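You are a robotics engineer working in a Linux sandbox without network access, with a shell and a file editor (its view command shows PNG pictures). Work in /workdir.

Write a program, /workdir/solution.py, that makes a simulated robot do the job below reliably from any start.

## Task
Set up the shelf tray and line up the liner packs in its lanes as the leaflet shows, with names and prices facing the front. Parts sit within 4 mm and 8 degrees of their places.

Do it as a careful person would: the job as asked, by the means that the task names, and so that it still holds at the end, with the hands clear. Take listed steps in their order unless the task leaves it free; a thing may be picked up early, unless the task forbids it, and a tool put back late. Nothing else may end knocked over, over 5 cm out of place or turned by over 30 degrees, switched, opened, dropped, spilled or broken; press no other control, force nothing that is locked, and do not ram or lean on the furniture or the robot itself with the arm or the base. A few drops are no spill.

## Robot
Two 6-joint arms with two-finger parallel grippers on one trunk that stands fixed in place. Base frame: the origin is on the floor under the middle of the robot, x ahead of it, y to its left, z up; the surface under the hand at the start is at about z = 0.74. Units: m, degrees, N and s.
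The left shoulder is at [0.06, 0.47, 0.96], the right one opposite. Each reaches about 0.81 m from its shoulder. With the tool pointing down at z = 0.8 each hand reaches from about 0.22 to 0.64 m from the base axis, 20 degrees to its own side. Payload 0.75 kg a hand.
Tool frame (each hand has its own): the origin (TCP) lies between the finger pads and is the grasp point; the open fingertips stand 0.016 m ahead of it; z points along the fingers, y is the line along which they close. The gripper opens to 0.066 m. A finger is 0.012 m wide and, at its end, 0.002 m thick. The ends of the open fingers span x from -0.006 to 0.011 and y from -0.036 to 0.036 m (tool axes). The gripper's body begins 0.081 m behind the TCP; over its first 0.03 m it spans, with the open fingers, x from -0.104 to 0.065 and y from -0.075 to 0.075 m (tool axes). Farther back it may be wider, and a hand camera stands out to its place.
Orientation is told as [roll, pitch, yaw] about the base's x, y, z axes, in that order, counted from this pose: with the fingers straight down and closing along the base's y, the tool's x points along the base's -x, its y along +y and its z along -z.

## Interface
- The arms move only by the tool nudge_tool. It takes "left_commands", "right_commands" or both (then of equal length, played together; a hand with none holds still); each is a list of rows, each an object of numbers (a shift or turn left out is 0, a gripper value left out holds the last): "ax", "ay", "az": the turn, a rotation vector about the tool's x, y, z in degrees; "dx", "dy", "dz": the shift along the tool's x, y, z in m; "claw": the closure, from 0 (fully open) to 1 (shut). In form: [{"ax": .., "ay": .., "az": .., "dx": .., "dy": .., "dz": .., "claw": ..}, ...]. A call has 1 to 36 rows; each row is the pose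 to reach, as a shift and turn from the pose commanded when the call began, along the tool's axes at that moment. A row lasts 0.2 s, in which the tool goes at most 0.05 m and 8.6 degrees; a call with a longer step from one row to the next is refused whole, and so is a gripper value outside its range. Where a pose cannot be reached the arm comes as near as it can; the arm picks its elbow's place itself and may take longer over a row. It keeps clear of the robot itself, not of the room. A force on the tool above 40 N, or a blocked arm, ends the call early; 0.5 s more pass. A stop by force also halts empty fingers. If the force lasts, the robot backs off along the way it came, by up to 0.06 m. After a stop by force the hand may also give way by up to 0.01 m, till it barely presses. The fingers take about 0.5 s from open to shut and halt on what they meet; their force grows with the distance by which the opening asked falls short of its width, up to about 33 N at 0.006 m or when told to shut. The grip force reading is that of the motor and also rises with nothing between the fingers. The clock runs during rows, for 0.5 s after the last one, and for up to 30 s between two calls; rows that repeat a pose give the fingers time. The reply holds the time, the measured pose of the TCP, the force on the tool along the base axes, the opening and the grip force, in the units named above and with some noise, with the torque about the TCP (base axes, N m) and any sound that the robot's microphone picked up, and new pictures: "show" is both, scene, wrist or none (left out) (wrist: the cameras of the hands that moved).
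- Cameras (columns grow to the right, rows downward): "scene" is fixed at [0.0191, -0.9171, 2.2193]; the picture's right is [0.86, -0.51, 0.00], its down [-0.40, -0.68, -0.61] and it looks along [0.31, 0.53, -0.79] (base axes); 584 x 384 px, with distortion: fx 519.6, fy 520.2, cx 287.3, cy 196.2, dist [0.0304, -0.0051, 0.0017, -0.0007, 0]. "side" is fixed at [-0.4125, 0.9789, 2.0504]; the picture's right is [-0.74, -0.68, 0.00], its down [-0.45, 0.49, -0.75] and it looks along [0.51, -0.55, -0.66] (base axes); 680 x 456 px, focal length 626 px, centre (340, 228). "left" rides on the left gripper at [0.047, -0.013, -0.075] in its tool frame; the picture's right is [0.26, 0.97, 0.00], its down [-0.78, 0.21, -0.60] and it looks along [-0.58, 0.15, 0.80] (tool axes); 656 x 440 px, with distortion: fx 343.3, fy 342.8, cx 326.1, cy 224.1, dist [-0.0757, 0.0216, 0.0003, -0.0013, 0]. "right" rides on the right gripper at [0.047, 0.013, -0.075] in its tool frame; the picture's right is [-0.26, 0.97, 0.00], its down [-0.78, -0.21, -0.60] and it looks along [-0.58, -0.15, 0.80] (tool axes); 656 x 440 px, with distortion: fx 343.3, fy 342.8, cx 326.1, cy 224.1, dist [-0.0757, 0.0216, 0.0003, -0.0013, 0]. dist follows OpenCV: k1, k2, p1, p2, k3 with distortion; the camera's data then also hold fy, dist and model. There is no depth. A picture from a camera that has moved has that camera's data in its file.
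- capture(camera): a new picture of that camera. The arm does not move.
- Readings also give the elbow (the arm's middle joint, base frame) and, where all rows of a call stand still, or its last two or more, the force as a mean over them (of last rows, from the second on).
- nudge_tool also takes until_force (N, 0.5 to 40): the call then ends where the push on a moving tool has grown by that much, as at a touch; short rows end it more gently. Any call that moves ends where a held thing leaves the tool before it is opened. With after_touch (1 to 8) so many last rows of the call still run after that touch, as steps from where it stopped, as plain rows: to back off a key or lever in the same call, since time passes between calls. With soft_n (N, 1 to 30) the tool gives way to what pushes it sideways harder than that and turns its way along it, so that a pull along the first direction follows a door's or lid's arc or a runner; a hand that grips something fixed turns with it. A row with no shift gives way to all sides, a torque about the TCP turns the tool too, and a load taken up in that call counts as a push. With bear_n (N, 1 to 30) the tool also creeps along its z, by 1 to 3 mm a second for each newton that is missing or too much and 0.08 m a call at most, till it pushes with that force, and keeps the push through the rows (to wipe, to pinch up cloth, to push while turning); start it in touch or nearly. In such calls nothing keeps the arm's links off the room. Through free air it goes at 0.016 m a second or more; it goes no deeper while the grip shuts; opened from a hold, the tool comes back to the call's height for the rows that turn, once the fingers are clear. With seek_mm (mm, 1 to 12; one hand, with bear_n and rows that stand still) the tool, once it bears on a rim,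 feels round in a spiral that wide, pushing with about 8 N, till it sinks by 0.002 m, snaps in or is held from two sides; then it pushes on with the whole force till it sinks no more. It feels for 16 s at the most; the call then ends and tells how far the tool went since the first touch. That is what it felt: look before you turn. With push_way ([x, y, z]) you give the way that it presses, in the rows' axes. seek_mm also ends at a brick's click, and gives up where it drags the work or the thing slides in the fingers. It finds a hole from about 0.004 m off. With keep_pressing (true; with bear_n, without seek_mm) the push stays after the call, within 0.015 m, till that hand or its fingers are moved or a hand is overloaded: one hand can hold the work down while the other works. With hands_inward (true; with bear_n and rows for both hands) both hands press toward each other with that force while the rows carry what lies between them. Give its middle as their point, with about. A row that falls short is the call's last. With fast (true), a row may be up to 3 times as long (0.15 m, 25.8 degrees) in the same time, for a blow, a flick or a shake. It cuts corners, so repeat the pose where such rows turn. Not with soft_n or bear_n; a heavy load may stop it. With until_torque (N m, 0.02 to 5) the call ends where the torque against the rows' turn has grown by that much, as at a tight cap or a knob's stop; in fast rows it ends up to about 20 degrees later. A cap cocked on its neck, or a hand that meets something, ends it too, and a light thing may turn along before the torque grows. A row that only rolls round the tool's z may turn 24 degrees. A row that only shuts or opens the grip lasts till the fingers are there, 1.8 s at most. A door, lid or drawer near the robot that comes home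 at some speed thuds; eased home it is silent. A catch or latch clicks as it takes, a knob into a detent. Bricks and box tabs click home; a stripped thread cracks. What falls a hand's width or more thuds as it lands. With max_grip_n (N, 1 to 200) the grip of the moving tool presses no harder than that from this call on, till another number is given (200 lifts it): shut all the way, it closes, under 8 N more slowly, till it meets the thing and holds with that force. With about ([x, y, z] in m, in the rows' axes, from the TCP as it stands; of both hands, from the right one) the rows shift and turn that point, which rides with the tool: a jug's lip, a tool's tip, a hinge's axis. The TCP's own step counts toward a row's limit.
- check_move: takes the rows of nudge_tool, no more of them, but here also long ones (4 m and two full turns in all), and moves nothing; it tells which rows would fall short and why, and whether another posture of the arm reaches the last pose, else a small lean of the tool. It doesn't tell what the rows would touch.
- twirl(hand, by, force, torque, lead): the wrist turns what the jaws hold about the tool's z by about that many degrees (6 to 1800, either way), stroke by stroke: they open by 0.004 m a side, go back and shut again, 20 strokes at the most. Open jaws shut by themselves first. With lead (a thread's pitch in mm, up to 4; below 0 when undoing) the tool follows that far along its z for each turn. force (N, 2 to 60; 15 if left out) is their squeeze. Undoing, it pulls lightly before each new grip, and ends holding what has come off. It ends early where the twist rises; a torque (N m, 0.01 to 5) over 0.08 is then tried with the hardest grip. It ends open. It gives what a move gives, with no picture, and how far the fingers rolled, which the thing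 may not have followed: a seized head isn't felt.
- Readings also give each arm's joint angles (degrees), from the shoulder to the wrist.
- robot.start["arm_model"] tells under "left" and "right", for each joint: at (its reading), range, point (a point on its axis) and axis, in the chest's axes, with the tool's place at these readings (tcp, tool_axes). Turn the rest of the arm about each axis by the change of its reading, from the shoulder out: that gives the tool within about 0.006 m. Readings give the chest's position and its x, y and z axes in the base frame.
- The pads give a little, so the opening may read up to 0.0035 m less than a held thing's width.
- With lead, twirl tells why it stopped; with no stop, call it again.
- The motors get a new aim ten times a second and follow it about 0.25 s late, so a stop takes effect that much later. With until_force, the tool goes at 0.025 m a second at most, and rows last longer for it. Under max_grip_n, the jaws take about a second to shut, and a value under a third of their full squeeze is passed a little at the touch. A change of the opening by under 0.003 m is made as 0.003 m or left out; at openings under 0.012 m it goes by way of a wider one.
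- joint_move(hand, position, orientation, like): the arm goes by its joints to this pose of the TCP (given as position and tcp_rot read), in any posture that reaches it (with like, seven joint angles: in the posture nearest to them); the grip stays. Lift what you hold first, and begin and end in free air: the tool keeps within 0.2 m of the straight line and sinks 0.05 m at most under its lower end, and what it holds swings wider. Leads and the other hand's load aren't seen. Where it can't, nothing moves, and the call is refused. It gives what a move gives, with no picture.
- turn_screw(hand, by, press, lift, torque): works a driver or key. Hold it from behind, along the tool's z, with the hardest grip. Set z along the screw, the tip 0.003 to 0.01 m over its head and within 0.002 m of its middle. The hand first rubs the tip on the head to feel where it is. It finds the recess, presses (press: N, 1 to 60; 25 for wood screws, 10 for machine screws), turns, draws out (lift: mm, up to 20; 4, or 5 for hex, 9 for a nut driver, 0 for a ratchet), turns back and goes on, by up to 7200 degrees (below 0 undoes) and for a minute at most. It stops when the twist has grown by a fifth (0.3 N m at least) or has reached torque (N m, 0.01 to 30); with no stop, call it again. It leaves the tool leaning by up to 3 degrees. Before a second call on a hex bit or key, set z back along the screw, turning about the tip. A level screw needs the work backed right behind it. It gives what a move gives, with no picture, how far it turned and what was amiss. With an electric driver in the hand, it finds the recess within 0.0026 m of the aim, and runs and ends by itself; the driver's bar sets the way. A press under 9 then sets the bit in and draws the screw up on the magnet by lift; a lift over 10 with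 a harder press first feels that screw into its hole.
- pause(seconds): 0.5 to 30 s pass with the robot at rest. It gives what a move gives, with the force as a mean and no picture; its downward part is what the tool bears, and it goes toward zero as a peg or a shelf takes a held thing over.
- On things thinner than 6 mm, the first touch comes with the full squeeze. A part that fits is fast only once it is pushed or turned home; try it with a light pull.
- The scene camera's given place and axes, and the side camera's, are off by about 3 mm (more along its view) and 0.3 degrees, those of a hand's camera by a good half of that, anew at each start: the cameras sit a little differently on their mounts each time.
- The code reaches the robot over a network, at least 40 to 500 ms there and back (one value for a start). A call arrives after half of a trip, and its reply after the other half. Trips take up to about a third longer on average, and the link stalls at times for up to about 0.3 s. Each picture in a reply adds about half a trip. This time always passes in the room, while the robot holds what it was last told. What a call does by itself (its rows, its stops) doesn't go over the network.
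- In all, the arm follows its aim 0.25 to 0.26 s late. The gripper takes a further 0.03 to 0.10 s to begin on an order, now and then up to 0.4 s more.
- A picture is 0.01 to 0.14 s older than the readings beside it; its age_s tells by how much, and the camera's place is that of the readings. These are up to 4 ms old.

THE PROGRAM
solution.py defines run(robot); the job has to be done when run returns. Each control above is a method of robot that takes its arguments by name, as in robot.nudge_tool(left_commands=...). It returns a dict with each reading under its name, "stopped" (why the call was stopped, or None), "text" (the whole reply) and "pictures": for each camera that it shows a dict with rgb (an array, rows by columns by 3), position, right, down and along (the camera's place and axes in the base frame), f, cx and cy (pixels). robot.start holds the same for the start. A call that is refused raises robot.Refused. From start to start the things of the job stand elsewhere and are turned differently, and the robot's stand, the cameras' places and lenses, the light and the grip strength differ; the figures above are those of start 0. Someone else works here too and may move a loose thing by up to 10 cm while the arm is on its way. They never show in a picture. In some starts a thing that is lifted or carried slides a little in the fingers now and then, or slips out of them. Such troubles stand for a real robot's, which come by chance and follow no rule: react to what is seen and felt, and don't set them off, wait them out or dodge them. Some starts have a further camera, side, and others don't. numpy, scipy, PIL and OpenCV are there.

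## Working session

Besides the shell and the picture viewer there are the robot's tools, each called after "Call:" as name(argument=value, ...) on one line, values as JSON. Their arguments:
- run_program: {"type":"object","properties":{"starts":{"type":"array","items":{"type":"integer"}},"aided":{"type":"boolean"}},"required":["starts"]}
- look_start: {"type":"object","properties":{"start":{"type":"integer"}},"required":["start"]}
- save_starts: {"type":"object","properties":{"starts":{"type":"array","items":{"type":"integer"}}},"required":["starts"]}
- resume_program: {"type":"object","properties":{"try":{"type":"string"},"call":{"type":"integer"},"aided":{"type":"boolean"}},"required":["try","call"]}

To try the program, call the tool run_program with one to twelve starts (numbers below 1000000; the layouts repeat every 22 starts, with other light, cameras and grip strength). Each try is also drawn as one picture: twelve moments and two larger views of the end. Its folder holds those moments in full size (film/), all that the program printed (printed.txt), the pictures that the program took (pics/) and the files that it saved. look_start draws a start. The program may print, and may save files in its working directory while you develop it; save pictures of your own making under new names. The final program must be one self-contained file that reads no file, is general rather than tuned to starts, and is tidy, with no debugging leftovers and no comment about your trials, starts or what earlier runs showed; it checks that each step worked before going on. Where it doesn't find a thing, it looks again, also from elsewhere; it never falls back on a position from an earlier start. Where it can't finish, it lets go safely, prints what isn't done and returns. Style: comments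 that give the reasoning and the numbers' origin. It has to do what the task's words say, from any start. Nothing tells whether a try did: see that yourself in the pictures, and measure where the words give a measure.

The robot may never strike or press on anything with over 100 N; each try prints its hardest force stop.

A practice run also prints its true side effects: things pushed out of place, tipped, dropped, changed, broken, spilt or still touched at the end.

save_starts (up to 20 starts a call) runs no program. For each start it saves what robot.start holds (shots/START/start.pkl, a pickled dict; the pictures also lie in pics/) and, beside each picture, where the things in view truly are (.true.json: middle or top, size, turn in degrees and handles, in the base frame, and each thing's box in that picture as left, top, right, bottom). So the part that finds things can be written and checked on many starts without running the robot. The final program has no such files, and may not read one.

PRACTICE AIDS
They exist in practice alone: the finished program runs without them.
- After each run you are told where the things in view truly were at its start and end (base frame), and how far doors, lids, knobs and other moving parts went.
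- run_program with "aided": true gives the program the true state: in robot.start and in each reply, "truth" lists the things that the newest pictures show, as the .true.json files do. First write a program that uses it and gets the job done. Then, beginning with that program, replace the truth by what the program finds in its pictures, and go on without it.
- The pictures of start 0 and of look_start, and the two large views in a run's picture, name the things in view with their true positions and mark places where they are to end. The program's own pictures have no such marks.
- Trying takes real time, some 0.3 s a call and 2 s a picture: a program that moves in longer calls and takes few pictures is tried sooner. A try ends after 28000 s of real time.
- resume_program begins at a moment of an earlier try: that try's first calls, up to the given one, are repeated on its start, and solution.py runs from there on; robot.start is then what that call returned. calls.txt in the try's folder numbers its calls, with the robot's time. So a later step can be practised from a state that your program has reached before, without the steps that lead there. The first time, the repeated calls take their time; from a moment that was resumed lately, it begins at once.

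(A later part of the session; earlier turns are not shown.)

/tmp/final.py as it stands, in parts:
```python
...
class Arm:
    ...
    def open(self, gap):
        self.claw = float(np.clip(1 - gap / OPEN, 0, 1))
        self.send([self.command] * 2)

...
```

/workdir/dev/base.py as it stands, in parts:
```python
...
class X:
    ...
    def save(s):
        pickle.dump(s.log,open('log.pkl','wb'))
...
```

Call:
run_program(starts=[119,120,121,122,123,124,125,126,127,128,129,130])

```text
start 119: the program ran to its end; ended at 1825 s after 746 calls; force stops 0; side effects: none; picture: runs/052_start119/film.png
truly, at the start (base frame, m): lane divider middle [0.588, -0.11, 0.769], turned -90.0 degrees; lane divider middle [0.588, -0.16, 0.769], turned -90.0 degrees; lane divider middle [0.588, -0.21, 0.769], turned -90.0 degrees; tall back plate middle [0.588, -0.264, 0.783], turned 0.0 degrees; low front fence middle [0.588, -0.32, 0.767], turned 0.0 degrees; plain liner pack middle [0.658, 0.425, 0.778], turned -86.0 degrees; plain liner pack middle [0.633, 0.197, 0.778], turned -174.0 degrees; plain liner pack middle [0.553, 0.32, 0.778], turned -90.0 degrees; plain liner pack middle [0.448, 0.32, 0.778], turned -93.0 degrees; price ticket middle [0.418, -0.26, 0.766], turned -90.0 degrees; rose liner pack middle [0.647, 0.301, 0.778], turned -177.0 degrees; rose liner pack middle [0.553, 0.425, 0.778], turned -92.0 degrees; rose liner pack middle [0.553, 0.215, 0.778], turned -91.0 degrees; rose liner pack middle [0.448, 0.215, 0.778], turned -96.0 degrees; price ticket middle [0.418, -0.15, 0.766], turned -90.0 degrees; shelf tray middle [0.55, 0.05, 0.757], turned -90.0 degrees
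truly, at the end (base frame, m): lane divider middle [0.56, 0.051, 0.775], turned -90.0 degrees; lane divider middle [0.561, -0.037, 0.775], turned -90.0 degrees; lane divider middle [0.559, 0.138, 0.775], turned -90.0 degrees; tall back plate middle [0.689, 0.051, 0.789], turned 90.0 degrees; low front fence middle [0.432, 0.05, 0.773], turned 90.0 degrees; plain liner pack middle [0.471, 0.093, 0.784], turned -89.0 degrees; plain liner pack middle [0.532, 0.094, 0.784], turned -90.0 degrees; plain liner pack middle [0.648, 0.095, 0.784], turned -89.0 degrees; plain liner pack middle [0.588, 0.094, 0.784], turned -89.0 degrees; price ticket middle [0.416, 0.095, 0.772], turned -90.0 degrees; rose liner pack middle [0.473, 0.005, 0.784], turned -89.0 degrees; rose liner pack middle [0.53, 0.005, 0.784], turned -90.0 degrees; rose liner pack middle [0.588, 0.006, 0.784], turned -90.0 degrees; rose liner pack middle [0.648, 0.006, 0.784], turned -89.0 degrees; price ticket middle [0.416, 0.006, 0.772], turned -90.0 degrees; security tag middle [0.248, -0.64, 0.75], turned -110.0 degrees
All parts are in their places.

start 120: the program ran to its end; ended at 1821 s after 748 calls; force stops 0; side effects: none; picture: runs/052_start120/film.png
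truly, at the start (base frame, m): lane divider middle [0.588, -0.11, 0.769], turned -90.0 degrees; lane divider middle [0.588, -0.16, 0.769], turned -90.0 degrees; lane divider middle [0.588, -0.21, 0.769], turned -90.0 degrees; tall back plate middle [0.588, -0.264, 0.783], turned 0.0 degrees; low front fence middle [0.588, -0.32, 0.767], turned 0.0 degrees; plain liner pack middle [0.658, 0.425, 0.778], turned -86.0 degrees; plain liner pack middle [0.658, 0.215, 0.778], turned -86.0 degrees; plain liner pack middle [0.562, 0.307, 0.778], turned -103.0 degrees; plain liner pack middle [0.432, 0.328, 0.778], turned -132.0 degrees; price ticket middle [0.418, -0.26, 0.766], turned -90.0 degrees; rose liner pack middle [0.658, 0.32, 0.778], turned -96.0 degrees; rose liner pack middle [0.553, 0.425, 0.778], turned -92.0 degrees; rose liner pack middle [0.553, 0.215, 0.778], turned -91.0 degrees; rose liner pack middle [0.466, 0.226, 0.778], turned 121.0 degrees; price ticket middle [0.418, -0.15, 0.766], turned -90.0 degrees; shelf tray middle [0.55, 0.05, 0.757], turned -90.0 degrees
truly, at the end (base frame, m): lane divider middle [0.556, 0.05, 0.775], turned -90.0 degrees; lane divider middle [0.556, 0.138, 0.775], turned -90.0 degrees; lane divider middle [0.555, -0.038, 0.775], turned -90.0 degrees; tall back plate middle [0.685, 0.05, 0.789], turned 90.0 degrees; low front fence middle [0.428, 0.05, 0.773], turned 90.0 degrees; plain liner pack middle [0.526, 0.092, 0.784], turned -89.0 degrees; plain liner pack middle [0.468, 0.092, 0.784], turned -89.0 degrees; plain liner pack middle [0.644, 0.095, 0.784], turned -89.0 degrees; plain liner pack middle [0.585, 0.095, 0.784], turned -90.0 degrees; price ticket middle [0.412, 0.093, 0.772], turned -90.0 degrees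; rose liner pack middle [0.469, 0.007, 0.784], turned -90.0 degrees; rose liner pack middle [0.644, 0.006, 0.784], turned -90.0 degrees; rose liner pack middle [0.528, 0.005, 0.784], turned -90.0 degrees; rose liner pack middle [0.585, 0.005, 0.784], turned -89.0 degrees; price ticket middle [0.412, 0.006, 0.772], turned -90.0 degrees; security tag middle [0.248, -0.64, 0.75], turned -110.0 degrees
All parts are in their places.

start 121: the program ran to its end; ended at 1814 s after 774 calls; force stops 0; side effects: none; picture: runs/052_start121/film.png
truly, at the start (base frame, m): lane divider middle [0.588, -0.21, 0.769], turned -90.0 degrees; lane divider middle [0.588, -0.26, 0.769], turned -90.0 degrees; lane divider middle [0.588, -0.31, 0.769], turned -90.0 degrees; tall back plate middle [0.588, -0.363, 0.783], turned 0.0 degrees; low front fence middle [0.588, -0.42, 0.767], turned 0.0 degrees; plain liner pack middle [0.672, 0.338, 0.778], turned 36.0 degrees; plain liner pack middle [0.658, 0.115, 0.778], turned -86.0 degrees; plain liner pack middle [0.553, 0.22, 0.778], turned -90.0 degrees; plain liner pack middle [0.448, 0.22, 0.778], turned -93.0 degrees; price ticket middle [0.418, -0.36, 0.766], turned -90.0 degrees; rose liner pack middle [0.658, 0.22, 0.778], turned -96.0 degrees; rose liner pack middle [0.553, 0.325, 0.778], turned -92.0 degrees; rose liner pack middle [0.553, 0.115, 0.778], turned -91.0 degrees; rose liner pack middle [0.448, 0.115, 0.778], turned -96.0 degrees; price ticket middle [0.418, -0.25, 0.766], turned -90.0 degrees; shelf tray middle [0.551, -0.05, 0.757], turned -90.0 degrees
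truly, at the end (base frame, m): lane divider middle [0.56, 0.038, 0.775], turned -90.0 degrees; lane divider middle [0.558, -0.14, 0.775], turned -90.0 degrees; lane divider middle [0.56, -0.052, 0.775], turned -90.0 degrees; tall back plate middle [0.688, -0.051, 0.789], turned 90.0 degrees; low front fence middle [0.431, -0.051, 0.773], turned -90.0 degrees; plain liner pack middle [0.529, -0.008, 0.784], turned -89.0 degrees; plain liner pack middle [0.472, -0.007, 0.784], turned -89.0 degrees; plain liner pack middle [0.59, -0.007, 0.784], turned -90.0 degrees; plain liner pack middle [0.646, -0.008, 0.784], turned -90.0 degrees; price ticket middle [0.415, -0.006, 0.772], turned -90.0 degrees; rose liner pack middle [0.471, -0.093, 0.784], turned -90.0 degrees; rose liner pack middle [0.587, -0.096, 0.784], turned -90.0 degrees; rose liner pack middle [0.647, -0.094, 0.784], turned -90.0 degrees; rose liner pack middle [0.529, -0.095, 0.784], turned -90.0 degrees; price ticket middle [0.415, -0.094, 0.772], turned -90.0 degrees; security tag middle [0.248, -0.74, 0.75], turned -110.0 degrees
All parts are in their places.

start 122: the program ran to its end; ended at 1866 s after 763 calls; force stops 0; side effects: none; picture: runs/052_start122/film.png
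truly, at the start (base frame, m): lane divider middle [0.588, -0.11, 0.769], turned -90.0 degrees; lane divider middle [0.588, -0.16, 0.769], turned -90.0 degrees; lane divider middle [0.588, -0.21, 0.769], turned -90.0 degrees; tall back plate middle [0.588, -0.264, 0.783], turned 0.0 degrees; low front fence middle [0.588, -0.32, 0.767], turned 0.0 degrees; plain liner pack middle [0.658, 0.425, 0.778], turned -86.0 degrees; plain liner pack middle [0.658, 0.215, 0.778], turned -86.0 degrees; plain liner pack middle [0.553, 0.32, 0.778], turned -90.0 degrees; plain liner pack middle [0.448, 0.32, 0.778], turned -93.0 degrees; price ticket middle [0.418, -0.26, 0.766], turned -90.0 degrees; rose liner pack middle [0.658, 0.32, 0.778], turned -96.0 degrees; rose liner pack middle [0.563, 0.443, 0.778], turned -48.0 degrees; rose liner pack middle [0.553, 0.215, 0.778], turned -91.0 degrees; rose liner pack middle [0.448, 0.215, 0.778], turned -96.0 degrees; price ticket middle [0.418, -0.15, 0.766], turned -90.0 degrees; shelf tray middle [0.55, 0.05, 0.757], turned -90.0 degrees
truly, at the end (base frame, m): lane divider middle [0.557, 0.048, 0.775], turned -90.0 degrees; lane divider middle [0.557, -0.04, 0.775], turned -90.0 degrees; lane divider middle [0.556, 0.136, 0.775], turned -90.0 degrees; tall back plate middle [0.686, 0.048, 0.789], turned 90.0 degrees; low front fence middle [0.428, 0.047, 0.773], turned 90.0 degrees; plain liner pack middle [0.526, 0.09, 0.784], turned -89.0 degrees; plain liner pack middle [0.467, 0.09, 0.784], turned -89.0 degrees; plain liner pack middle [0.644, 0.092, 0.784], turned -89.0 degrees; plain liner pack middle [0.585, 0.092, 0.784], turned -89.0 degrees; price ticket middle [0.411, 0.091, 0.772], turned -90.0 degrees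; rose liner pack middle [0.469, 0.005, 0.784], turned -89.0 degrees; rose liner pack middle [0.526, 0.002, 0.784], turned -89.0 degrees; rose liner pack middle [0.645, 0.003, 0.784], turned -90.0 degrees; rose liner pack middle [0.587, 0.003, 0.784], turned -89.0 degrees; price ticket middle [0.413, 0.003, 0.772], turned -90.0 degrees; security tag middle [0.248, -0.64, 0.75], turned -110.0 degrees
All parts are in their places.

start 123: the program ran to its end; ended at 2424 s after 874 calls; force stops 0; side effects: none; picture: runs/052_start123/film.png
truly, at the start (base frame, m): lane divider middle [0.588, -0.11, 0.769], turned -90.0 degrees; lane divider middle [0.588, -0.16, 0.769], turned -90.0 degrees; lane divider middle [0.588, -0.21, 0.769], turned -90.0 degrees; tall back plate middle [0.588, -0.264, 0.783], turned 0.0 degrees; low front fence middle [0.588, -0.32, 0.767], turned 0.0 degrees; plain liner pack middle [0.658, 0.425, 0.778], turned -86.0 degrees; plain liner pack middle [0.643, 0.215, 0.778], turned 58.0 degrees; plain liner pack middle [0.553, 0.32, 0.778], turned -90.0 degrees; plain liner pack middle [0.448, 0.32, 0.778], turned -93.0 degrees; price ticket middle [0.418, -0.26, 0.766], turned -90.0 degrees; rose liner pack middle [0.658, 0.32, 0.778], turned -96.0 degrees; rose liner pack middle [0.549, 0.443, 0.778], turned 172.0 degrees; rose liner pack middle [0.553, 0.215, 0.778], turned -91.0 degrees; rose liner pack middle [0.448, 0.215, 0.778], turned -96.0 degrees; price ticket middle [0.418, -0.15, 0.766], turned -90.0 degrees; shelf tray middle [0.55, 0.05, 0.757], turned -90.0 degrees
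truly, at the end (base frame, m): lane divider middle [0.558, 0.053, 0.775], turned -90.0 degrees; lane divider middle [0.559, 0.141, 0.775], turned -90.0 degrees; lane divider middle [0.558, -0.035, 0.775], turned -90.0 degrees; tall back plate middle [0.688, 0.052, 0.789], turned 90.0 degrees; low front fence middle [0.43, 0.053, 0.773], turned 90.0 degrees; plain liner pack middle [0.529, 0.099, 0.784], turned -90.0 degrees; plain liner pack middle [0.47, 0.097, 0.784], turned -89.0 degrees; plain liner pack middle [0.645, 0.096, 0.784], turned -89.0 degrees; plain liner pack middle [0.586, 0.097, 0.784], turned -89.0 degrees; price ticket middle [0.414, 0.096, 0.772], turned -90.0 degrees; rose liner pack middle [0.469, 0.008, 0.784], turned -90.0 degrees; rose liner pack middle [0.529, 0.008, 0.784], turned -90.0 degrees; rose liner pack middle [0.645, 0.007, 0.784], turned -90.0 degrees; rose liner pack middle [0.587, 0.009, 0.784], turned -90.0 degrees; price ticket middle [0.414, 0.01, 0.772], turned -90.0 degrees; security tag middle [0.248, -0.64, 0.75], turned -110.0 degrees
All parts are in their places.

start 124: the program ran to its end; ended at 2071 s after 785 calls; force stops 0; side effects: none; picture: runs/052_start124/film.png
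truly, at the start (base frame, m): lane divider middle [0.588, -0.11, 0.769], turned -90.0 degrees; lane divider middle [0.588, -0.16, 0.769], turned -90.0 degrees; lane divider middle [0.588, -0.21, 0.769], turned -90.0 degrees; tall back plate middle [0.588, -0.264, 0.783], turned 0.0 degrees; low front fence middle [0.588, -0.32, 0.767], turned 0.0 degrees; plain liner pack middle [0.658, 0.425, 0.778], turned -86.0 degrees; plain liner pack middle [0.658, 0.215, 0.778], turned -86.0 degrees; plain liner pack middle [0.553, 0.32, 0.778], turned -90.0 degrees; plain liner pack middle [0.448, 0.32, 0.778], turned -93.0 degrees; price ticket middle [0.418, -0.26, 0.766], turned -90.0 degrees; rose liner pack middle [0.639, 0.338, 0.778], turned -174.0 degrees; rose liner pack middle [0.553, 0.425, 0.778], turned -92.0 degrees; rose liner pack middle [0.543, 0.198, 0.778], turned 169.0 degrees; rose liner pack middle [0.448, 0.215, 0.778], turned -96.0 degrees; price ticket middle [0.418, -0.15, 0.766], turned -90.0 degrees; shelf tray middle [0.55, 0.05, 0.757], turned -90.0 degrees
truly, at the end (base frame, m): lane divider middle [0.557, 0.139, 0.775], turned -90.0 degrees; lane divider middle [0.557, 0.051, 0.775], turned -90.0 degrees; lane divider middle [0.557, -0.037, 0.775], turned -90.0 degrees; tall back plate middle [0.686, 0.051, 0.789], turned 90.0 degrees; low front fence middle [0.429, 0.05, 0.773], turned 90.0 degrees; plain liner pack middle [0.528, 0.094, 0.784], turned -90.0 degrees; plain liner pack middle [0.468, 0.093, 0.784], turned -89.0 degrees; plain liner pack middle [0.644, 0.094, 0.784], turned -89.0 degrees; plain liner pack middle [0.586, 0.095, 0.784], turned -89.0 degrees; price ticket middle [0.413, 0.095, 0.772], turned -90.0 degrees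; rose liner pack middle [0.47, 0.006, 0.784], turned -89.0 degrees; rose liner pack middle [0.646, 0.008, 0.784], turned -89.0 degrees; rose liner pack middle [0.528, 0.007, 0.784], turned -89.0 degrees; rose liner pack middle [0.588, 0.008, 0.784], turned -89.0 degrees; price ticket middle [0.414, 0.007, 0.772], turned -90.0 degrees; security tag middle [0.248, -0.64, 0.75], turned -110.0 degrees
All parts are in their places.

start 125: the program ran to its end; ended at 2331 s after 885 calls; force stops 0; side effects: none; picture: runs/052_start125/film.png
truly, at the start (base frame, m): lane divider middle [0.588, -0.11, 0.769], turned -90.0 degrees; lane divider middle [0.588, -0.16, 0.769], turned -90.0 degrees; lane divider middle [0.588, -0.21, 0.769], turned -90.0 degrees; tall back plate middle [0.588, -0.263, 0.783], turned 0.0 degrees; low front fence middle [0.588, -0.32, 0.767], turned 0.0 degrees; plain liner pack middle [0.658, 0.425, 0.778], turned -86.0 degrees; plain liner pack middle [0.658, 0.215, 0.778], turned -86.0 degrees; plain liner pack middle [0.553, 0.32, 0.778], turned -90.0 degrees; plain liner pack middle [0.448, 0.32, 0.778], turned -93.0 degrees; price ticket middle [0.418, -0.26, 0.766], turned -90.0 degrees; rose liner pack middle [0.658, 0.32, 0.778], turned -96.0 degrees; rose liner pack middle [0.553, 0.425, 0.778], turned -92.0 degrees; rose liner pack middle [0.572, 0.224, 0.778], turned 176.0 degrees; rose liner pack middle [0.448, 0.215, 0.778], turned -96.0 degrees; price ticket middle [0.418, -0.15, 0.766], turned -90.0 degrees; shelf tray middle [0.55, 0.05, 0.757], turned -90.0 degrees
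truly, at the end (base frame, m): lane divider middle [0.558, 0.049, 0.775], turned -90.0 degrees; lane divider middle [0.557, -0.039, 0.775], turned -90.0 degrees; lane divider middle [0.56, 0.138, 0.775], turned -90.0 degrees; tall back plate middle [0.688, 0.049, 0.789], turned 90.0 degrees; low front fence middle [0.431, 0.049, 0.773], turned 90.0 degrees; plain liner pack middle [0.529, 0.094, 0.784], turned -90.0 degrees; plain liner pack middle [0.471, 0.094, 0.784], turned -90.0 degrees; plain liner pack middle [0.646, 0.093, 0.784], turned -90.0 degrees; plain liner pack middle [0.587, 0.094, 0.784], turned -90.0 degrees; price ticket middle [0.415, 0.093, 0.772], turned -90.0 degrees; rose liner pack middle [0.472, 0.006, 0.784], turned -90.0 degrees; rose liner pack middle [0.587, 0.005, 0.784], turned -90.0 degrees; rose liner pack middle [0.53, 0.005, 0.784], turned -90.0 degrees; rose liner pack middle [0.647, 0.002, 0.784], turned -90.0 degrees; price ticket middle [0.414, 0.006, 0.772], turned -90.0 degrees; security tag middle [0.248, -0.64, 0.75], turned -110.0 degrees
All parts are in their places.

start 126: the program ran to its end; ended at 2129 s after 887 calls; force stops 0; side effects: none; picture: runs/052_start126/film.png
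truly, at the start (base frame, m): lane divider middle [0.588, -0.11, 0.769], turned -90.0 degrees; lane divider middle [0.588, -0.16, 0.769], turned -90.0 degrees; lane divider middle [0.588, -0.21, 0.769], turned -90.0 degrees; tall back plate middle [0.588, -0.264, 0.783], turned 0.0 degrees; low front fence middle [0.588, -0.32, 0.767], turned 0.0 degrees; plain liner pack middle [0.658, 0.425, 0.778], turned -86.0 degrees; plain liner pack middle [0.658, 0.215, 0.778], turned -86.0 degrees; plain liner pack middle [0.535, 0.329, 0.778], turned 11.0 degrees; plain liner pack middle [0.448, 0.32, 0.778], turned -93.0 degrees; price ticket middle [0.418, -0.26, 0.766], turned -90.0 degrees; rose liner pack middle [0.658, 0.32, 0.778], turned -96.0 degrees; rose liner pack middle [0.553, 0.425, 0.778], turned -92.0 degrees; rose liner pack middle [0.551, 0.241, 0.778], turned -7.0 degrees; rose liner pack middle [0.447, 0.226, 0.778], turned -104.0 degrees; price ticket middle [0.418, -0.15, 0.766], turned -90.0 degrees; shelf tray middle [0.55, 0.05, 0.757], turned -90.0 degrees
truly, at the end (base frame, m): lane divider middle [0.558, 0.139, 0.775], turned -90.0 degrees; lane divider middle [0.557, 0.049, 0.775], turned -90.0 degrees; lane divider middle [0.558, -0.038, 0.775], turned -90.0 degrees; tall back plate middle [0.688, 0.049, 0.789], turned 90.0 degrees; low front fence middle [0.43, 0.05, 0.773], turned 90.0 degrees; plain liner pack middle [0.53, 0.092, 0.784], turned -89.0 degrees; plain liner pack middle [0.47, 0.093, 0.784], turned -90.0 degrees; plain liner pack middle [0.587, 0.094, 0.784], turned -90.0 degrees; plain liner pack middle [0.649, 0.092, 0.784], turned -90.0 degrees; price ticket middle [0.414, 0.093, 0.772], turned -90.0 degrees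; rose liner pack middle [0.469, 0.004, 0.784], turned -90.0 degrees; rose liner pack middle [0.647, 0.004, 0.784], turned -90.0 degrees; rose liner pack middle [0.53, 0.003, 0.784], turned -90.0 degrees; rose liner pack middle [0.588, 0.004, 0.784], turned -90.0 degrees; price ticket middle [0.415, 0.006, 0.772], turned -90.0 degrees; security tag middle [0.248, -0.64, 0.75], turned -110.0 degrees
All parts are in their places.

start 127: the program ran to its end; ended at 41 s after 16 calls; force stops 0; side effects: none; picture: runs/052_start127/film.png
truly, at the start (base frame, m): lane divider middle [0.588, -0.11, 0.769], turned -90.0 degrees; lane divider middle [0.588, -0.16, 0.769], turned -90.0 degrees; lane divider middle [0.588, -0.21, 0.769], turned -90.0 degrees; tall back plate middle [0.588, -0.264, 0.783], turned 0.0 degrees; low front fence middle [0.588, -0.32, 0.767], turned 0.0 degrees; plain liner pack middle [0.641, 0.413, 0.778], turned 152.0 degrees; plain liner pack middle [0.658, 0.215, 0.778], turned -86.0 degrees; plain liner pack middle [0.553, 0.32, 0.778], turned -90.0 degrees; plain liner pack middle [0.448, 0.32, 0.778], turned -93.0 degrees; price ticket middle [0.418, -0.26, 0.766], turned -90.0 degrees; rose liner pack middle [0.658, 0.32, 0.778], turned -96.0 degrees; rose liner pack middle [0.553, 0.425, 0.778], turned -92.0 degrees; rose liner pack middle [0.567, 0.221, 0.778], turned -20.0 degrees; rose liner pack middle [0.448, 0.215, 0.778], turned -96.0 degrees; price ticket middle [0.418, -0.15, 0.766], turned -90.0 degrees; shelf tray middle [0.55, 0.05, 0.757], turned -90.0 degrees
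truly, at the end (base frame, m): lane divider middle [0.588, -0.11, 0.769], turned -90.0 degrees; lane divider middle [0.588, -0.16, 0.769], turned -90.0 degrees; lane divider middle [0.588, -0.21, 0.769], turned -90.0 degrees; tall back plate middle [0.588, -0.264, 0.783], turned 0.0 degrees; low front fence middle [0.588, -0.32, 0.767], turned 0.0 degrees; plain liner pack middle [0.641, 0.413, 0.778], turned 152.0 degrees; plain liner pack middle [0.658, 0.215, 0.778], turned -86.0 degrees; plain liner pack middle [0.553, 0.32, 0.778], turned -90.0 degrees; plain liner pack middle [0.448, 0.32, 0.778], turned -93.0 degrees; price ticket middle [0.418, -0.26, 0.766], turned -90.0 degrees; rose liner pack middle [0.658, 0.32, 0.778], turned -96.0 degrees; rose liner pack middle [0.553, 0.425, 0.778], turned -92.0 degrees; rose liner pack middle [0.567, 0.221, 0.778], turned -20.0 degrees; rose liner pack middle [0.448, 0.215, 0.778], turned -96.0 degrees; price ticket middle [0.418, -0.15, 0.766], turned -90.0 degrees; security tag middle [0.248, -0.64, 0.75], turned -110.0 degrees
Not finished: the tray isn't to be seen.
Not in place: back plate, divider, divider, divider, plain pack, plain pack, plain pack, plain pack, rose pack, rose pack, rose pack, rose pack, fence, plain ticket, rose ticket.

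start 128: the program ran to its end; ended at 2020 s after 859 calls; force stops 0; side effects: none; picture: runs/052_start128/film.png
truly, at the start (base frame, m): lane divider middle [0.588, -0.16, 0.769], turned -90.0 degrees; lane divider middle [0.588, -0.21, 0.769], turned -90.0 degrees; lane divider middle [0.588, -0.26, 0.769], turned -90.0 degrees; tall back plate middle [0.588, -0.314, 0.783], turned 0.0 degrees; low front fence middle [0.588, -0.37, 0.767], turned 0.0 degrees; plain liner pack middle [0.652, 0.363, 0.778], turned -37.0 degrees; plain liner pack middle [0.658, 0.165, 0.778], turned -86.0 degrees; plain liner pack middle [0.553, 0.27, 0.778], turned -90.0 degrees; plain liner pack middle [0.448, 0.27, 0.778], turned -93.0 degrees; price ticket middle [0.418, -0.31, 0.766], turned -90.0 degrees; rose liner pack middle [0.674, 0.259, 0.778], turned 168.0 degrees; rose liner pack middle [0.553, 0.375, 0.778], turned -92.0 degrees; rose liner pack middle [0.553, 0.165, 0.778], turned -91.0 degrees; rose liner pack middle [0.448, 0.165, 0.778], turned -96.0 degrees; price ticket middle [0.418, -0.2, 0.766], turned -90.0 degrees; shelf tray middle [0.55, 0.0, 0.757], turned -90.0 degrees
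truly, at the end (base frame, m): lane divider middle [0.557, 0.089, 0.775], turned -90.0 degrees; lane divider middle [0.558, 0.001, 0.775], turned -90.0 degrees; lane divider middle [0.557, -0.087, 0.775], turned -90.0 degrees; tall back plate middle [0.687, 0.002, 0.789], turned 90.0 degrees; low front fence middle [0.43, 0.0, 0.773], turned 90.0 degrees; plain liner pack middle [0.646, 0.045, 0.784], turned -89.0 degrees; plain liner pack middle [0.471, 0.045, 0.784], turned -90.0 degrees; plain liner pack middle [0.587, 0.045, 0.784], turned -90.0 degrees; plain liner pack middle [0.527, 0.044, 0.784], turned -89.0 degrees; price ticket middle [0.414, 0.045, 0.772], turned -90.0 degrees; rose liner pack middle [0.469, -0.044, 0.784], turned -89.0 degrees; rose liner pack middle [0.647, -0.042, 0.784], turned -89.0 degrees; rose liner pack middle [0.587, -0.043, 0.784], turned -90.0 degrees; rose liner pack middle [0.529, -0.045, 0.784], turned -89.0 degrees; price ticket middle [0.414, -0.044, 0.772], turned -90.0 degrees; security tag middle [0.248, -0.69, 0.75], turned -110.0 degrees
All parts are in their places.

start 129: the program ran to its end; ended at 1958 s after 792 calls; force stops 0; side effects: none; picture: runs/052_start129/film.png
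truly, at the start (base frame, m): lane divider middle [0.588, -0.16, 0.769], turned -90.0 degrees; lane divider middle [0.588, -0.21, 0.769], turned -90.0 degrees; lane divider middle [0.588, -0.26, 0.769], turned -90.0 degrees; tall back plate middle [0.588, -0.313, 0.783], turned 0.0 degrees; low front fence middle [0.588, -0.37, 0.767], turned 0.0 degrees; plain liner pack middle [0.658, 0.375, 0.778], turned -86.0 degrees; plain liner pack middle [0.658, 0.165, 0.778], turned -86.0 degrees; plain liner pack middle [0.539, 0.26, 0.778], turned -140.0 degrees; plain liner pack middle [0.448, 0.27, 0.778], turned -93.0 degrees; price ticket middle [0.418, -0.31, 0.766], turned -90.0 degrees; rose liner pack middle [0.658, 0.27, 0.778], turned -96.0 degrees; rose liner pack middle [0.548, 0.392, 0.778], turned -64.0 degrees; rose liner pack middle [0.553, 0.165, 0.778], turned -91.0 degrees; rose liner pack middle [0.448, 0.165, 0.778], turned -96.0 degrees; price ticket middle [0.418, -0.2, 0.766], turned -90.0 degrees; shelf tray middle [0.55, 0.0, 0.757], turned -90.0 degrees
truly, at the end (base frame, m): lane divider middle [0.56, 0.088, 0.775], turned -90.0 degrees; lane divider middle [0.559, 0.0, 0.775], turned -90.0 degrees; lane divider middle [0.559, -0.088, 0.775], turned -90.0 degrees; tall back plate middle [0.689, 0.001, 0.789], turned 90.0 degrees; low front fence middle [0.432, 0.0, 0.773], turned 90.0 degrees; plain liner pack middle [0.53, 0.044, 0.784], turned -90.0 degrees; plain liner pack middle [0.471, 0.046, 0.784], turned -90.0 degrees; plain liner pack middle [0.588, 0.043, 0.784], turned -89.0 degrees; plain liner pack middle [0.647, 0.043, 0.784], turned -89.0 degrees; price ticket middle [0.416, 0.045, 0.772], turned -90.0 degrees; rose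 liner pack middle [0.47, -0.043, 0.784], turned -90.0 degrees; rose liner pack middle [0.53, -0.046, 0.784], turned -89.0 degrees; rose liner pack middle [0.589, -0.045, 0.784], turned -90.0 degrees; rose liner pack middle [0.647, -0.046, 0.784], turned -90.0 degrees; price ticket middle [0.416, -0.045, 0.772], turned -90.0 degrees; security tag middle [0.248, -0.69, 0.75], turned -110.0 degrees
All parts are in their places.

start 130: the program ran to its end; ended at 1995 s after 847 calls; force stops 0; side effects: none; picture: runs/052_start130/film.png
truly, at the start (base frame, m): lane divider middle [0.588, -0.11, 0.769], turned -90.0 degrees; lane divider middle [0.588, -0.16, 0.769], turned -90.0 degrees; lane divider middle [0.588, -0.21, 0.769], turned -90.0 degrees; tall back plate middle [0.588, -0.264, 0.783], turned 0.0 degrees; low front fence middle [0.588, -0.32, 0.767], turned 0.0 degrees; plain liner pack middle [0.658, 0.425, 0.778], turned -86.0 degrees; plain liner pack middle [0.658, 0.215, 0.778], turned -86.0 degrees; plain liner pack middle [0.553, 0.32, 0.778], turned -90.0 degrees; plain liner pack middle [0.448, 0.32, 0.778], turned -93.0 degrees; price ticket middle [0.418, -0.26, 0.766], turned -90.0 degrees; rose liner pack middle [0.658, 0.32, 0.778], turned -96.0 degrees; rose liner pack middle [0.553, 0.425, 0.778], turned -92.0 degrees; rose liner pack middle [0.553, 0.215, 0.778], turned -91.0 degrees; rose liner pack middle [0.448, 0.215, 0.778], turned -96.0 degrees; price ticket middle [0.418, -0.15, 0.766], turned -90.0 degrees; security tag middle [0.248, -0.64, 0.75], turned -110.0 degrees
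truly, at the end (base frame, m): lane divider middle [0.555, 0.138, 0.775], turned 91.0 degrees; lane divider middle [0.555, 0.051, 0.775], turned -89.0 degrees; lane divider middle [0.556, -0.038, 0.775], turned -89.0 degrees; tall back plate middle [0.685, 0.051, 0.789], turned 91.0 degrees; low front fence middle [0.428, 0.049, 0.773], turned 91.0 degrees; plain liner pack middle [0.526, 0.094, 0.784], turned -89.0 degrees; plain liner pack middle [0.466, 0.093, 0.784], turned -89.0 degrees; plain liner pack middle [0.585, 0.093, 0.784], turned -89.0 degrees; plain liner pack middle [0.644, 0.095, 0.784], turned -89.0 degrees; price ticket middle [0.411, 0.093, 0.772], turned -89.0 degrees; rose liner pack middle [0.47, 0.004, 0.784], turned -89.0 degrees; rose liner pack middle [0.527, 0.005, 0.784], turned -89.0 degrees; rose liner pack middle [0.587, 0.005, 0.784], turned -89.0 degrees; rose liner pack middle [0.645, 0.006, 0.784], turned -90.0 degrees; price ticket middle [0.412, 0.004, 0.772], turned -89.0 degrees; security tag middle [0.248, -0.64, 0.75], turned -110.0 degrees
All parts are in their places.
```

```bash
cd /workdir && ls runs/052_start127 runs/052_start127/pics; cat runs/052_start127/calls.txt | cut -c1-200; cat src/e_find.py | sed -n 1,90p
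```

```text
runs/052_start127:
calls.txt
film
film.png
pics
printed.txt
solution.py

runs/052_start127/pics:
000_left.json
000_left.png
000_right.json
000_right.png
000_scene.json
000_scene.png
000_side.json
000_side.png
003_scene.json
003_scene.png
004_side.json
004_side.png
007_left.json
007_left.png
011_right.json
011_right.png
015_left.json
015_left.png
019_right.json
019_right.png
1 2.2 s joint_move
2 4.6 s joint_move
3 5.1 s capture
4 7.2 s capture
5 11.6 s joint_move
6 12.0 s capture
7 15.9 s joint_move
8 18.2 s joint_move
9 18.8 s capture
10 22.7 s joint_move
11 25.9 s joint_move
12 26.3 s capture
13 31.8 s joint_move
14 35.0 s joint_move
15 35.5 s capture
16 40.6 s joint_move


# ---------------------------------------------------------------- finding things without a guess

def ground(centre, half, pitch, z):
    """A level grid of points; columns run along x and rows along y."""
    x, y = np.meshgrid(*(c + np.arange(-h, h, pitch) for c, h in zip(centre, half)))
    return np.dstack([x, y, np.full(x.shape, z)])


def sweep(image, template, grid, yaws, least, faint=0.25):
    """Places in a picture from above where a template matches, best first: (correlation, pose on the mat)."""
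    (h, w), found = image.shape[:2], []
    size, image, middle = int(np.hypot(h, w)), image - np.median(image, (0, 1)), (np.array(template.shape[1::-1]) - 1) / 2
    # Some grain is added, so that patterns as faint as that share of the template's don't match.
    grain = np.random.default_rng(0).normal(0, faint * template.std((0, 1)), (size, size) + image.shape[2:])
    for yaw in yaws:
        M = cv2.getRotationMatrix2D((w / 2, h / 2), float(yaw), 1)
        M[:, 2] += (size - w) / 2, (size - h) / 2
        turned = cv2.warpAffine(image, M, (size, size)) + grain
        match = cv2.matchTemplate(turned.astype(np.float32), template.astype(np.float32), cv2.TM_CCOEFF_NORMED)
        for v, u in zip(*np.nonzero((match > least) & (match == cv2.dilate(match, np.ones((9, 9)))))):
            column, row = cv2.invertAffineTransform(M) @ np.r_[(u, v) + middle, 1]
            x, y, _ = grid[0, 0] + column * (grid[0, 1] - grid[0, 0]) + row * (grid[1, 0] - grid[0, 0])
            found.append((match[v, u], flat(x, y, MAT_TOP, yaw)))
    return sorted(found, key=lambda f: -f[0])


def find_tray(view, tray, scene):
    """Looks for the empty tray and moves it there. It faces the robot, so 30 degrees either way will do."""
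    pitch = 4 * MM
    model = ground((0, 0), (0.162, 0.118), pitch / 2, 0)
    colour = tray.shape.cast(5 * Z, model.reshape(-1, 3) - 5 * Z)[1].reshape(model.shape[:2])
    template = LOG_COLOURS[np.where(colour < 0, COLOUR_NAMES.index("mat"), colour), 2]
    template = cv2.resize(cv2.GaussianBlur(template, (0, 0), 1.5), None, fx=0.5, fy=0.5, interpolation=cv2.INTER_AREA)
    grid = ground((0.55, 0), (0.4, 0.6), pitch, MAT_TOP + FLOOR * MM)
    image = np.log(sample(view.rgb[..., 2], view.project(grid)) + 10)
    for _, tray.T in sweep(image, template, grid, range(-30, 31, 3), 0.45)[:12]:
        if Fit(view, [tray], scene, tray, spread((6, 6, 0.1), (0.01, 0.01, 2))).good:
            return True
    return False


def align_tray(view, tray, mat, others):
    """Shifts the tray, by up to 12 mm, to where the white patches between its front rails match the picture.

    A full tray shows little else, and outlines alone can lock onto the light and dark stripes along the rails.
    """
    points = apply(tray.T, box(np.arange(-156, -119, 1.5), range(-100, 101, 3), (FLOOR,)))
    points = points[view.sees(points, others)]
    colours = cast([tray, mat], view.eye(), points - view.eye())[1]
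    if min(np.sum(colours == COLOUR_NAMES.index(name)) for name in ("white", "rail")) < 50:     # hidden by the fence
        return
    expected = np.exp(LOG_COLOURS[colours])
    shifts = box(np.arange(-12, 12.1, 0.5), range(-4, 5), (0,)) @ tray.T[:3, :3].T
    seen = sample(view.rgb, view.project(points + shifts[:, None]))
    seen = (seen - seen.mean(1, keepdims=True)).reshape(len(shifts), -1)
    match = unit(seen + 1e-9) @ unit((expected - expected.mean(0)).ravel())
    if match.max() > 0.68:      # the light top edges of fence and tickets pass for a patch by up to 0.65
        tray.T = shift(*shifts[match.argmax()]) @ tray.T


ON_MAT = spread((3, 3, 0.3), (0.1, 0.1, 4))


def find_packs(view, scene):
    """Packs whose top is seen steeply enough that it can't be taken for the front, which has the same print."""
    z = MAT_TOP + 60 * MM
    radius = min(view.eye()[2] - z, 0.25)
    grid = ground(view.eye(), (radius + 0.04,) * 2, 1.5 * MM, z)
    uv, candidates, packs = view.project(grid), [], []
    for kind in PRINTS:
        image = tint(kind, sample(view.rgb, uv)) * view.shows(uv)
        template = tint(kind, pack_print(kind, 1.3, 1.5)[1])
        for match, T in sweep(image, template, grid, np.arange(0, 360, 7.5), 0.6)[:30]:
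            candidates.append((match, Part(kind, T @ shift(y=1 * MM))))     # the print's middle is 1 mm ahead
    for _, pack in sorted(candidates, key=lambda c: -c[0]):
        top = apply(pack.T, box((-20, 0, 20), (-15, 0, 15), (60,)))
        known = np.mean(cast(packs, view.eye(), top - view.eye())[1] >= 0) > 0.6
        rosy = np.median(tint("rose pack", sample(view.rgb, view.project(top)[None]))) > 0.3
        if (not known and rosy == (pack.kind == "rose pack") and np.linalg.norm((pack.T[:3, 3] - view.eye())[:2]) < radius
                and fit_print(view, pack, scene, ON_MAT, least_seen=0.9) > 0.72):
            packs.append(pack)
    return packs


def support(scene, point):
    """The height and the colour of the tray's floor, the mat or the table, whichever is under a point."""
    tray, mat = (np.abs(apply(inv(thing.world()), point)[:2]) for thing in scene[:2])
    if (tray < (0.146, 0.102)).all():
```

View /workdir/runs/052_start127/film.png

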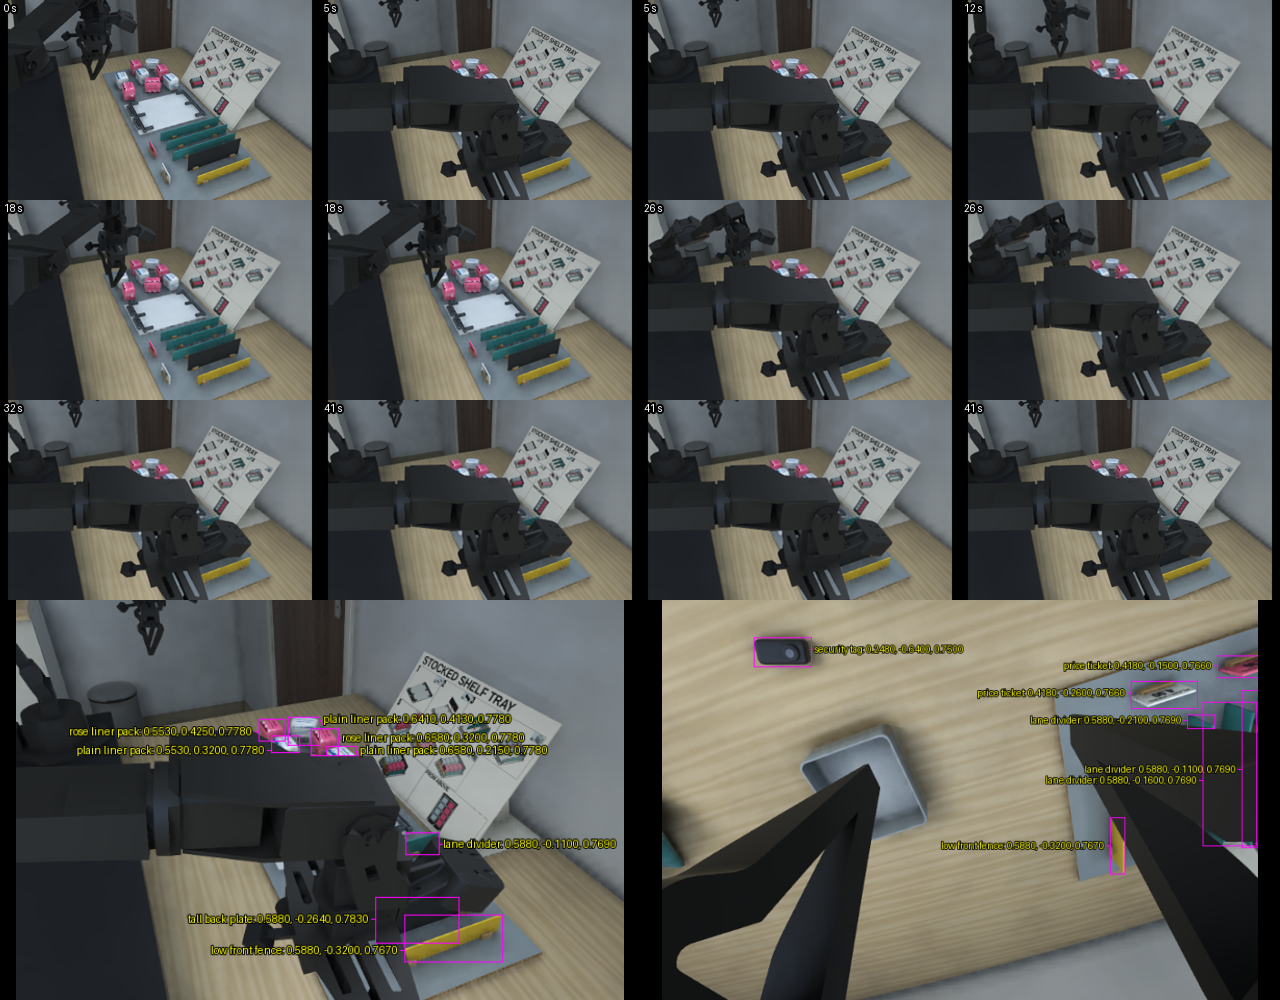

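```bash
cd /workdir && python3 - <<'E'
from PIL import Image
import glob
fs=['003_scene','004_side','007_left','011_right','015_left','019_right']
ims=[Image.open(f'runs/052_start127/pics/{f}.png').convert('RGB') for f in fs]
print([i.size for i in ims])
W=Image.new('RGB',(2*700,3*470))
for k,i in enumerate(ims): W.paste(i,((k%2)*700,(k//2)*470))
W.save('/tmp/m.png')
E
cat runs/052_start127/pics/003_scene.json; cat runs/052_start127/pics/004_side.json; cat src/d_fit.py | sed -n 1,200p; ls dev | tail -40; cat dev/pics.py
```

```text
[(584, 384), (680, 456), (656, 440), (656, 440), (656, 440), (656, 440)]
{"position": [0.1999, -0.7071, 1.3792], "right": [0.9201, -0.3917, 0.0], "down": [-0.2244, -0.5271, -0.8196], "along": [0.3211, 0.7541, -0.5729], "f": 475.7, "cx": 287.3, "cy": 196.2, "fy": 476.2, "dist": [0.0304, -0.0051, 0.0017, -0.0007, 0], "model": "radial", "age_s": 0.039}{"position": [-0.0628, 1.0706, 1.5466], "right": [-0.8898, -0.4563, 0.0], "down": [-0.2296, 0.4478, -0.8642], "along": [0.3943, -0.769, -0.5032], "f": 626.4, "cx": 340.0, "cy": 228.0, "age_s": 0.032}

# ---------------------------------------------------------------- fitting shapes to pictures

def camera_pose(picture):
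    axes = np.array([picture["right"], picture["down"], picture["along"]], float).T
    return pose(Rotation.from_matrix(axes).as_matrix(), picture["position"])


class View:
    """A picture with its lens and the frame of its camera."""

    def __init__(self, picture, frame=None):
        self.frame = frame or Frame(camera_pose(picture))
        self.f = np.array([picture["f"], picture.get("fy", picture["f"])], float)
        self.centre = np.array([picture["cx"], picture["cy"]], float)
        self.dist = np.array(picture.get("dist", np.zeros(5)), float)
        self.rgb = cv2.GaussianBlur(np.asarray(picture["rgb"], np.float32), (0, 0), 0.7)
        self.free = np.ones(self.rgb.shape[:2], bool)

    def eye(self):
        return self.frame.world()[:3, 3]

    def pixels(self, local):
        depth = np.maximum(local[..., 2], 1e-3)
        x, y = local[..., 0] / depth, local[..., 1] / depth
        k1, k2, p1, p2, k3 = self.dist
        r2 = np.minimum(x * x + y * y, 2)       # the lens polynomial only holds inside the picture
        radial = 1 + r2 * (k1 + r2 * (k2 + r2 * k3))
        u = x * radial + 2 * p1 * x * y + p2 * (r2 + 2 * x * x)
        v = y * radial + 2 * p2 * x * y + p1 * (r2 + 2 * y * y)
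        return np.stack([u, v], -1) * self.f + self.centre

    def project(self, points):
        return self.pixels(apply(inv(self.frame.world()), points))

    def rays(self, uv):
        K = np.array([[self.f[0], 0, self.centre[0]], [0, self.f[1], self.centre[1]], [0, 0, 1]])
        xy = cv2.undistortPoints(np.asarray(uv, float).reshape(-1, 1, 2), K, self.dist).reshape(-1, 2)
        return np.c_[xy, np.ones(len(xy))] @ self.frame.world()[:3, :3].T

    def shows(self, uv, margin=3):
        h, w = self.free.shape
        u, v = uv[..., 0], uv[..., 1]
        inside = (u > margin) & (u < w - 1 - margin) & (v > margin) & (v < h - 1 - margin)
        return inside & self.free[np.clip(v, 0, h - 1).astype(int), np.clip(u, 0, w - 1).astype(int)]

    def sees(self, points, things):
        """Which of the points are in the picture and not behind one of the things."""
        return self.shows(self.project(points)) & (cast(things, self.eye(), points - self.eye())[0] > 0.99)

    def colours(self, things, pitch):
        """The colour that the things give to every pitch-th pixel, or -1."""
        h, w = self.free.shape
        grid = np.stack(np.meshgrid(np.arange(pitch // 2, w, pitch), np.arange(pitch // 2, h, pitch)), -1)
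        return cast(things, self.eye(), self.rays(grid))[1].reshape(grid.shape[:2])

    def hide(self, things, margin=6):
        """Leaves the pixels of these things out of all measurements."""
        hit = (self.colours(things, 4) >= 0).astype(np.uint8)
        hit = cv2.resize(hit, self.free.shape[::-1], interpolation=cv2.INTER_NEAREST)
        self.free &= cv2.dilate(hit, np.ones((2 * margin + 1,) * 2)) == 0


def sample(image, uv):
    uv = uv.astype(np.float32)
    return cv2.remap(image, uv[..., 0], uv[..., 1], cv2.INTER_LINEAR, borderMode=cv2.BORDER_REPLICATE)


def evolve(score, first, later, rounds):
    """A random search for the best of six standard normal numbers; score(candidates, round) rates many at once."""
    random = np.random.default_rng(0)
    candidates = random.normal(size=(first, 6))
    candidates[0] = 0
    for k in range(rounds):
        best = candidates[np.argsort(0.5 * (candidates ** 2).sum(1) - score(candidates, k))[:30]]
        # New candidates lie round the best ones, scattered as these differ among themselves.
        a, b, c = (best[random.integers(n, size=later)] for n in (15, 30, 30))
        candidates = np.r_[best, a + 0.5 * (b - c) + random.normal(size=a.shape) * 0.1 * 0.78 ** k]
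    return best[0]


class Outline:
    """Points on the visible outlines of some things, with the change of colour expected across them."""

    def __init__(self, view, things, scene):
        self.view, self.things = view, things
        found = [self.silhouette(i) for i in range(len(things))]
        self.thing, self.local, along, outward, own = (np.concatenate(column) for column in zip(*found))
        if not len(own):
            return
        points = self.points()
        uv = view.project(points)
        tangent = view.project(points + 1e-4 * along) - uv
        normal = unit(tangent[:, ::-1] * (1, -1) + 1e-12)
        normal *= np.sign(((view.project(points + 1e-4 * outward) - uv) * normal).sum(1))[:, None]
        depth = apply(inv(view.frame.world()), points)[:, 2]
        # One ray just inside the outline tells that it is visible, two outside what lies behind it.
        rays = view.rays(np.concatenate([uv + k * normal for k in (-0.3, 1.0, 2.5)]))
        distance, colour = (a.reshape(3, -1) for a in cast(scene, view.eye(), rays))
        keep = ((colour[0] == own) & (np.abs(distance[0] - depth) < 0.01 + 0.03 * depth) & (colour[1] >= 0)
                & (colour[1] == colour[2]) & (distance[1] > depth - 0.006) & CONTRAST[own, colour[1]].any(1))
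        self.thing, self.local, self.normal = self.thing[keep], self.local[keep], normal[keep]
        self.contrast = CONTRAST[own, colour[1]][keep]

    def silhouette(self, i, spacing=4):
        shape, T = self.things[i].shape, self.things[i].world()
        to_camera = inv(self.view.frame.world()) @ T
        sight = inv(to_camera)[:3, 3] - shape.a
        edges = np.nonzero(((sight * shape.n1).sum(1) > 0) != ((sight * shape.n2).sum(1) > 0))[0]
        run = shape.b - shape.a
        counts = (np.linalg.norm(run[edges], axis=1) / (0.7 * MM)).astype(int) + 1
        e, n = np.repeat(edges, counts), np.repeat(counts, counts)
        along = (np.arange(len(e)) - np.repeat(np.cumsum(counts) - counts, counts) + 0.5) / n
        local = shape.a[e] + along[:, None] * run[e]
        seen = apply(to_camera, local)
        uv = self.view.pixels(seen)
        length = np.linalg.norm(self.view.pixels(apply(to_camera, local + run[e] / n[:, None])) - uv, axis=1)
        length = np.minimum(length, spacing) * (self.view.shows(uv) & (seen[:, 2] > 0.02))
        pick = np.nonzero(np.diff(np.cumsum(length) // spacing, prepend=0))[0]
        e = e[pick]
        return (np.full(len(e), i), local[pick], unit(run[e]) @ T[:3, :3].T,
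                (shape.n1[e] + shape.n2[e]) @ T[:3, :3].T, shape.colour[shape.solid[e]])

    def points(self):
        T = np.array([thing.world() for thing in self.things])[self.thing]
        return np.einsum("nij,nj->ni", T[:, :3, :3], self.local) + T[:, :3, 3]

    def linearise(self, frame):
        """The points' pixels, and their change (n, 2, 6) with a small step of a frame."""
        points, T = self.points(), frame.world()
        uv = self.view.project(points)
        by_shift = np.stack([(self.view.project(points + 1e-6 * e) - uv) / 1e-6 for e in np.eye(3)], -1)
        by_turn = np.cross((points - T[:3, 3])[:, None], by_shift)
        sign = -1 if self.view.frame.within(frame) and not self.things[0].within(frame) else 1
        return uv, sign * np.concatenate([by_shift @ T[:3, :3], by_turn @ T[:3, :3]], -1)

    def measure(self, reach):
        """Finds the edge that goes with each point, up to reach pixels off, and how clear it is (0 to 1)."""
        uv = self.view.project(self.points())
        offsets = np.arange(-reach - 1, reach + 1.01, 0.5)
        line = uv[:, None] + offsets[:, None] * self.normal[:, None]
        rgb, way = sample(self.view.rgb, line), unit(self.contrast)[:, None]
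        # The ratio of colours picks the edge in any light; their difference places it without bias.
        ratio = (np.log((rgb[:, 4:] + 10) / (rgb[:, :-4] + 10)) * way).sum(2) * self.view.shows(line[:, 2:-2], 1)
        slope = ((rgb[:, 4:] - rgb[:, :-4]) / (rgb[:, -1:] + 10) * way).sum(2)
        offsets, rows = offsets[2:-2], np.arange(len(uv))
        j = (ratio * np.exp(-0.5 * (offsets / reach) ** 2)).argmax(1)
        for _ in range(2):
            j = np.clip(j, 1, len(offsets) - 2)
            j = j - 1 + np.argmax([slope[rows, j + k] for k in (-1, 0, 1)], 0)
        peak = (j > 0) & (j < len(offsets) - 1)
        j = np.clip(j, 1, len(offsets) - 2)
        a, b, c = (slope[rows, j + k] for k in (-1, 0, 1))
        offset = offsets[j] + 0.5 * np.clip(0.5 * (a - c) / np.minimum(a - 2 * b + c, -1e-8), -1, 1)
        self.edge = uv + offset[:, None] * self.normal
        strength = ratio[rows, j] / np.linalg.norm(self.contrast, axis=1)
        self.clarity = np.clip(4 * strength, 0, 1) * peak * (ratio[rows, j] > 0.05)

    def misfit(self):
        return ((self.view.project(self.points()) - self.edge) * self.normal).sum(1)


class Fit:
    """Moves a frame, within its prior covariance, so that the things' outlines lie on the picture's edges.

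    The frame is that of the things or of the camera. It is put back unless the fit is good: share is the part
    of the outline that lies on an edge, count the number of such points.
    """

    def __init__(self, view, things, scene, frame, prior, least=0.6):
        self.view, self.frame, self.start = view, frame, frame.T
        self.root, self.covariance = np.linalg.cholesky(prior), prior
        self.share = self.count = 0
        slack = 1.75 if COLOUR_NAMES.index("black") in things[0].shape.colour else 1     # glossy black edges wander
        for reach in (None, 5, 3.5, 2.5, 2):
            if reach in (None, 5, 2.5):
                self.outline = Outline(view, things, scene)
            if len(self.outline.thing) < 10:
                break
            self.refine(reach * slack) if reach else self.search()
        else:
            on_edge = (np.abs(self.outline.misfit()) < 1.2 * slack) & (self.outline.clarity > 0.3)
            self.share, self.count = on_edge.mean(), on_edge.sum()
        self.moved = difference(self.start, frame.T)
        enough = 12 if things[0].shape.half.max() < 0.03 else 20        # tickets are small
        self.good = self.share >= least and self.count >= enough
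        if not self.good:
            frame.T = self.start

    def search(self):
        """Scores random poses from the whole prior, on ever sharper pictures."""
        uv, J = self.outline.linearise(self.frame)
        k = np.unique(np.linspace(0, len(uv) - 1, 250).astype(int))
        uv, J, contrast, normal = uv[k], J[k] @ self.root, self.outline.contrast[k], self.outline.normal[k]
        way = contrast / (contrast ** 2).sum(1)[:, None]
        weights = np.c_[way * normal[:, :1], way * normal[:, 1:]].astype(np.float32)
        scatter = np.sqrt(6 * np.mean(J ** 2))
        logs, (h, w) = np.log(self.view.rgb + 10), self.view.free.shape

t67.py
t68.py
t69.py
t7.py
t70.py
t71.py
t72.py
t73.py
t74.py
t75.py
t76.py
t77.py
t78.py
t79.py
t8.py
t80.py
t81.py
t82.py
t83.py
t84.py
t85.py
t86.py
t87.py
t9.py
t90.py
t91.py
t92.py
t93.py
t94.py
t95.py
t96.py
t97.py
t98.py
t99.py
tl.py
traym.py
variants.py
vz.py
x1.py
x_body.txt
# pics.py RUN cols scale calls... -> v/a.png
import sys,pickle,cv2,numpy as np
sys.path.insert(0,'/workdir'); from mont import mont
log=pickle.load(open(f'/workdir/runs/{sys.argv[1]}/log.pkl','rb')); ims=[];L=[]
for k in map(int,sys.argv[4:]):
    for n,p in log[k][2]['pictures'].items():
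        im=cv2.imdecode(p['rgb'],1)[...,::-1]; ims.append((255*(im/255.)**0.75).astype('uint8')); L.append(f'{k} {n}')
mont(ims,'/workdir/v/a.png',int(sys.argv[2]),float(sys.argv[3]),L)
```

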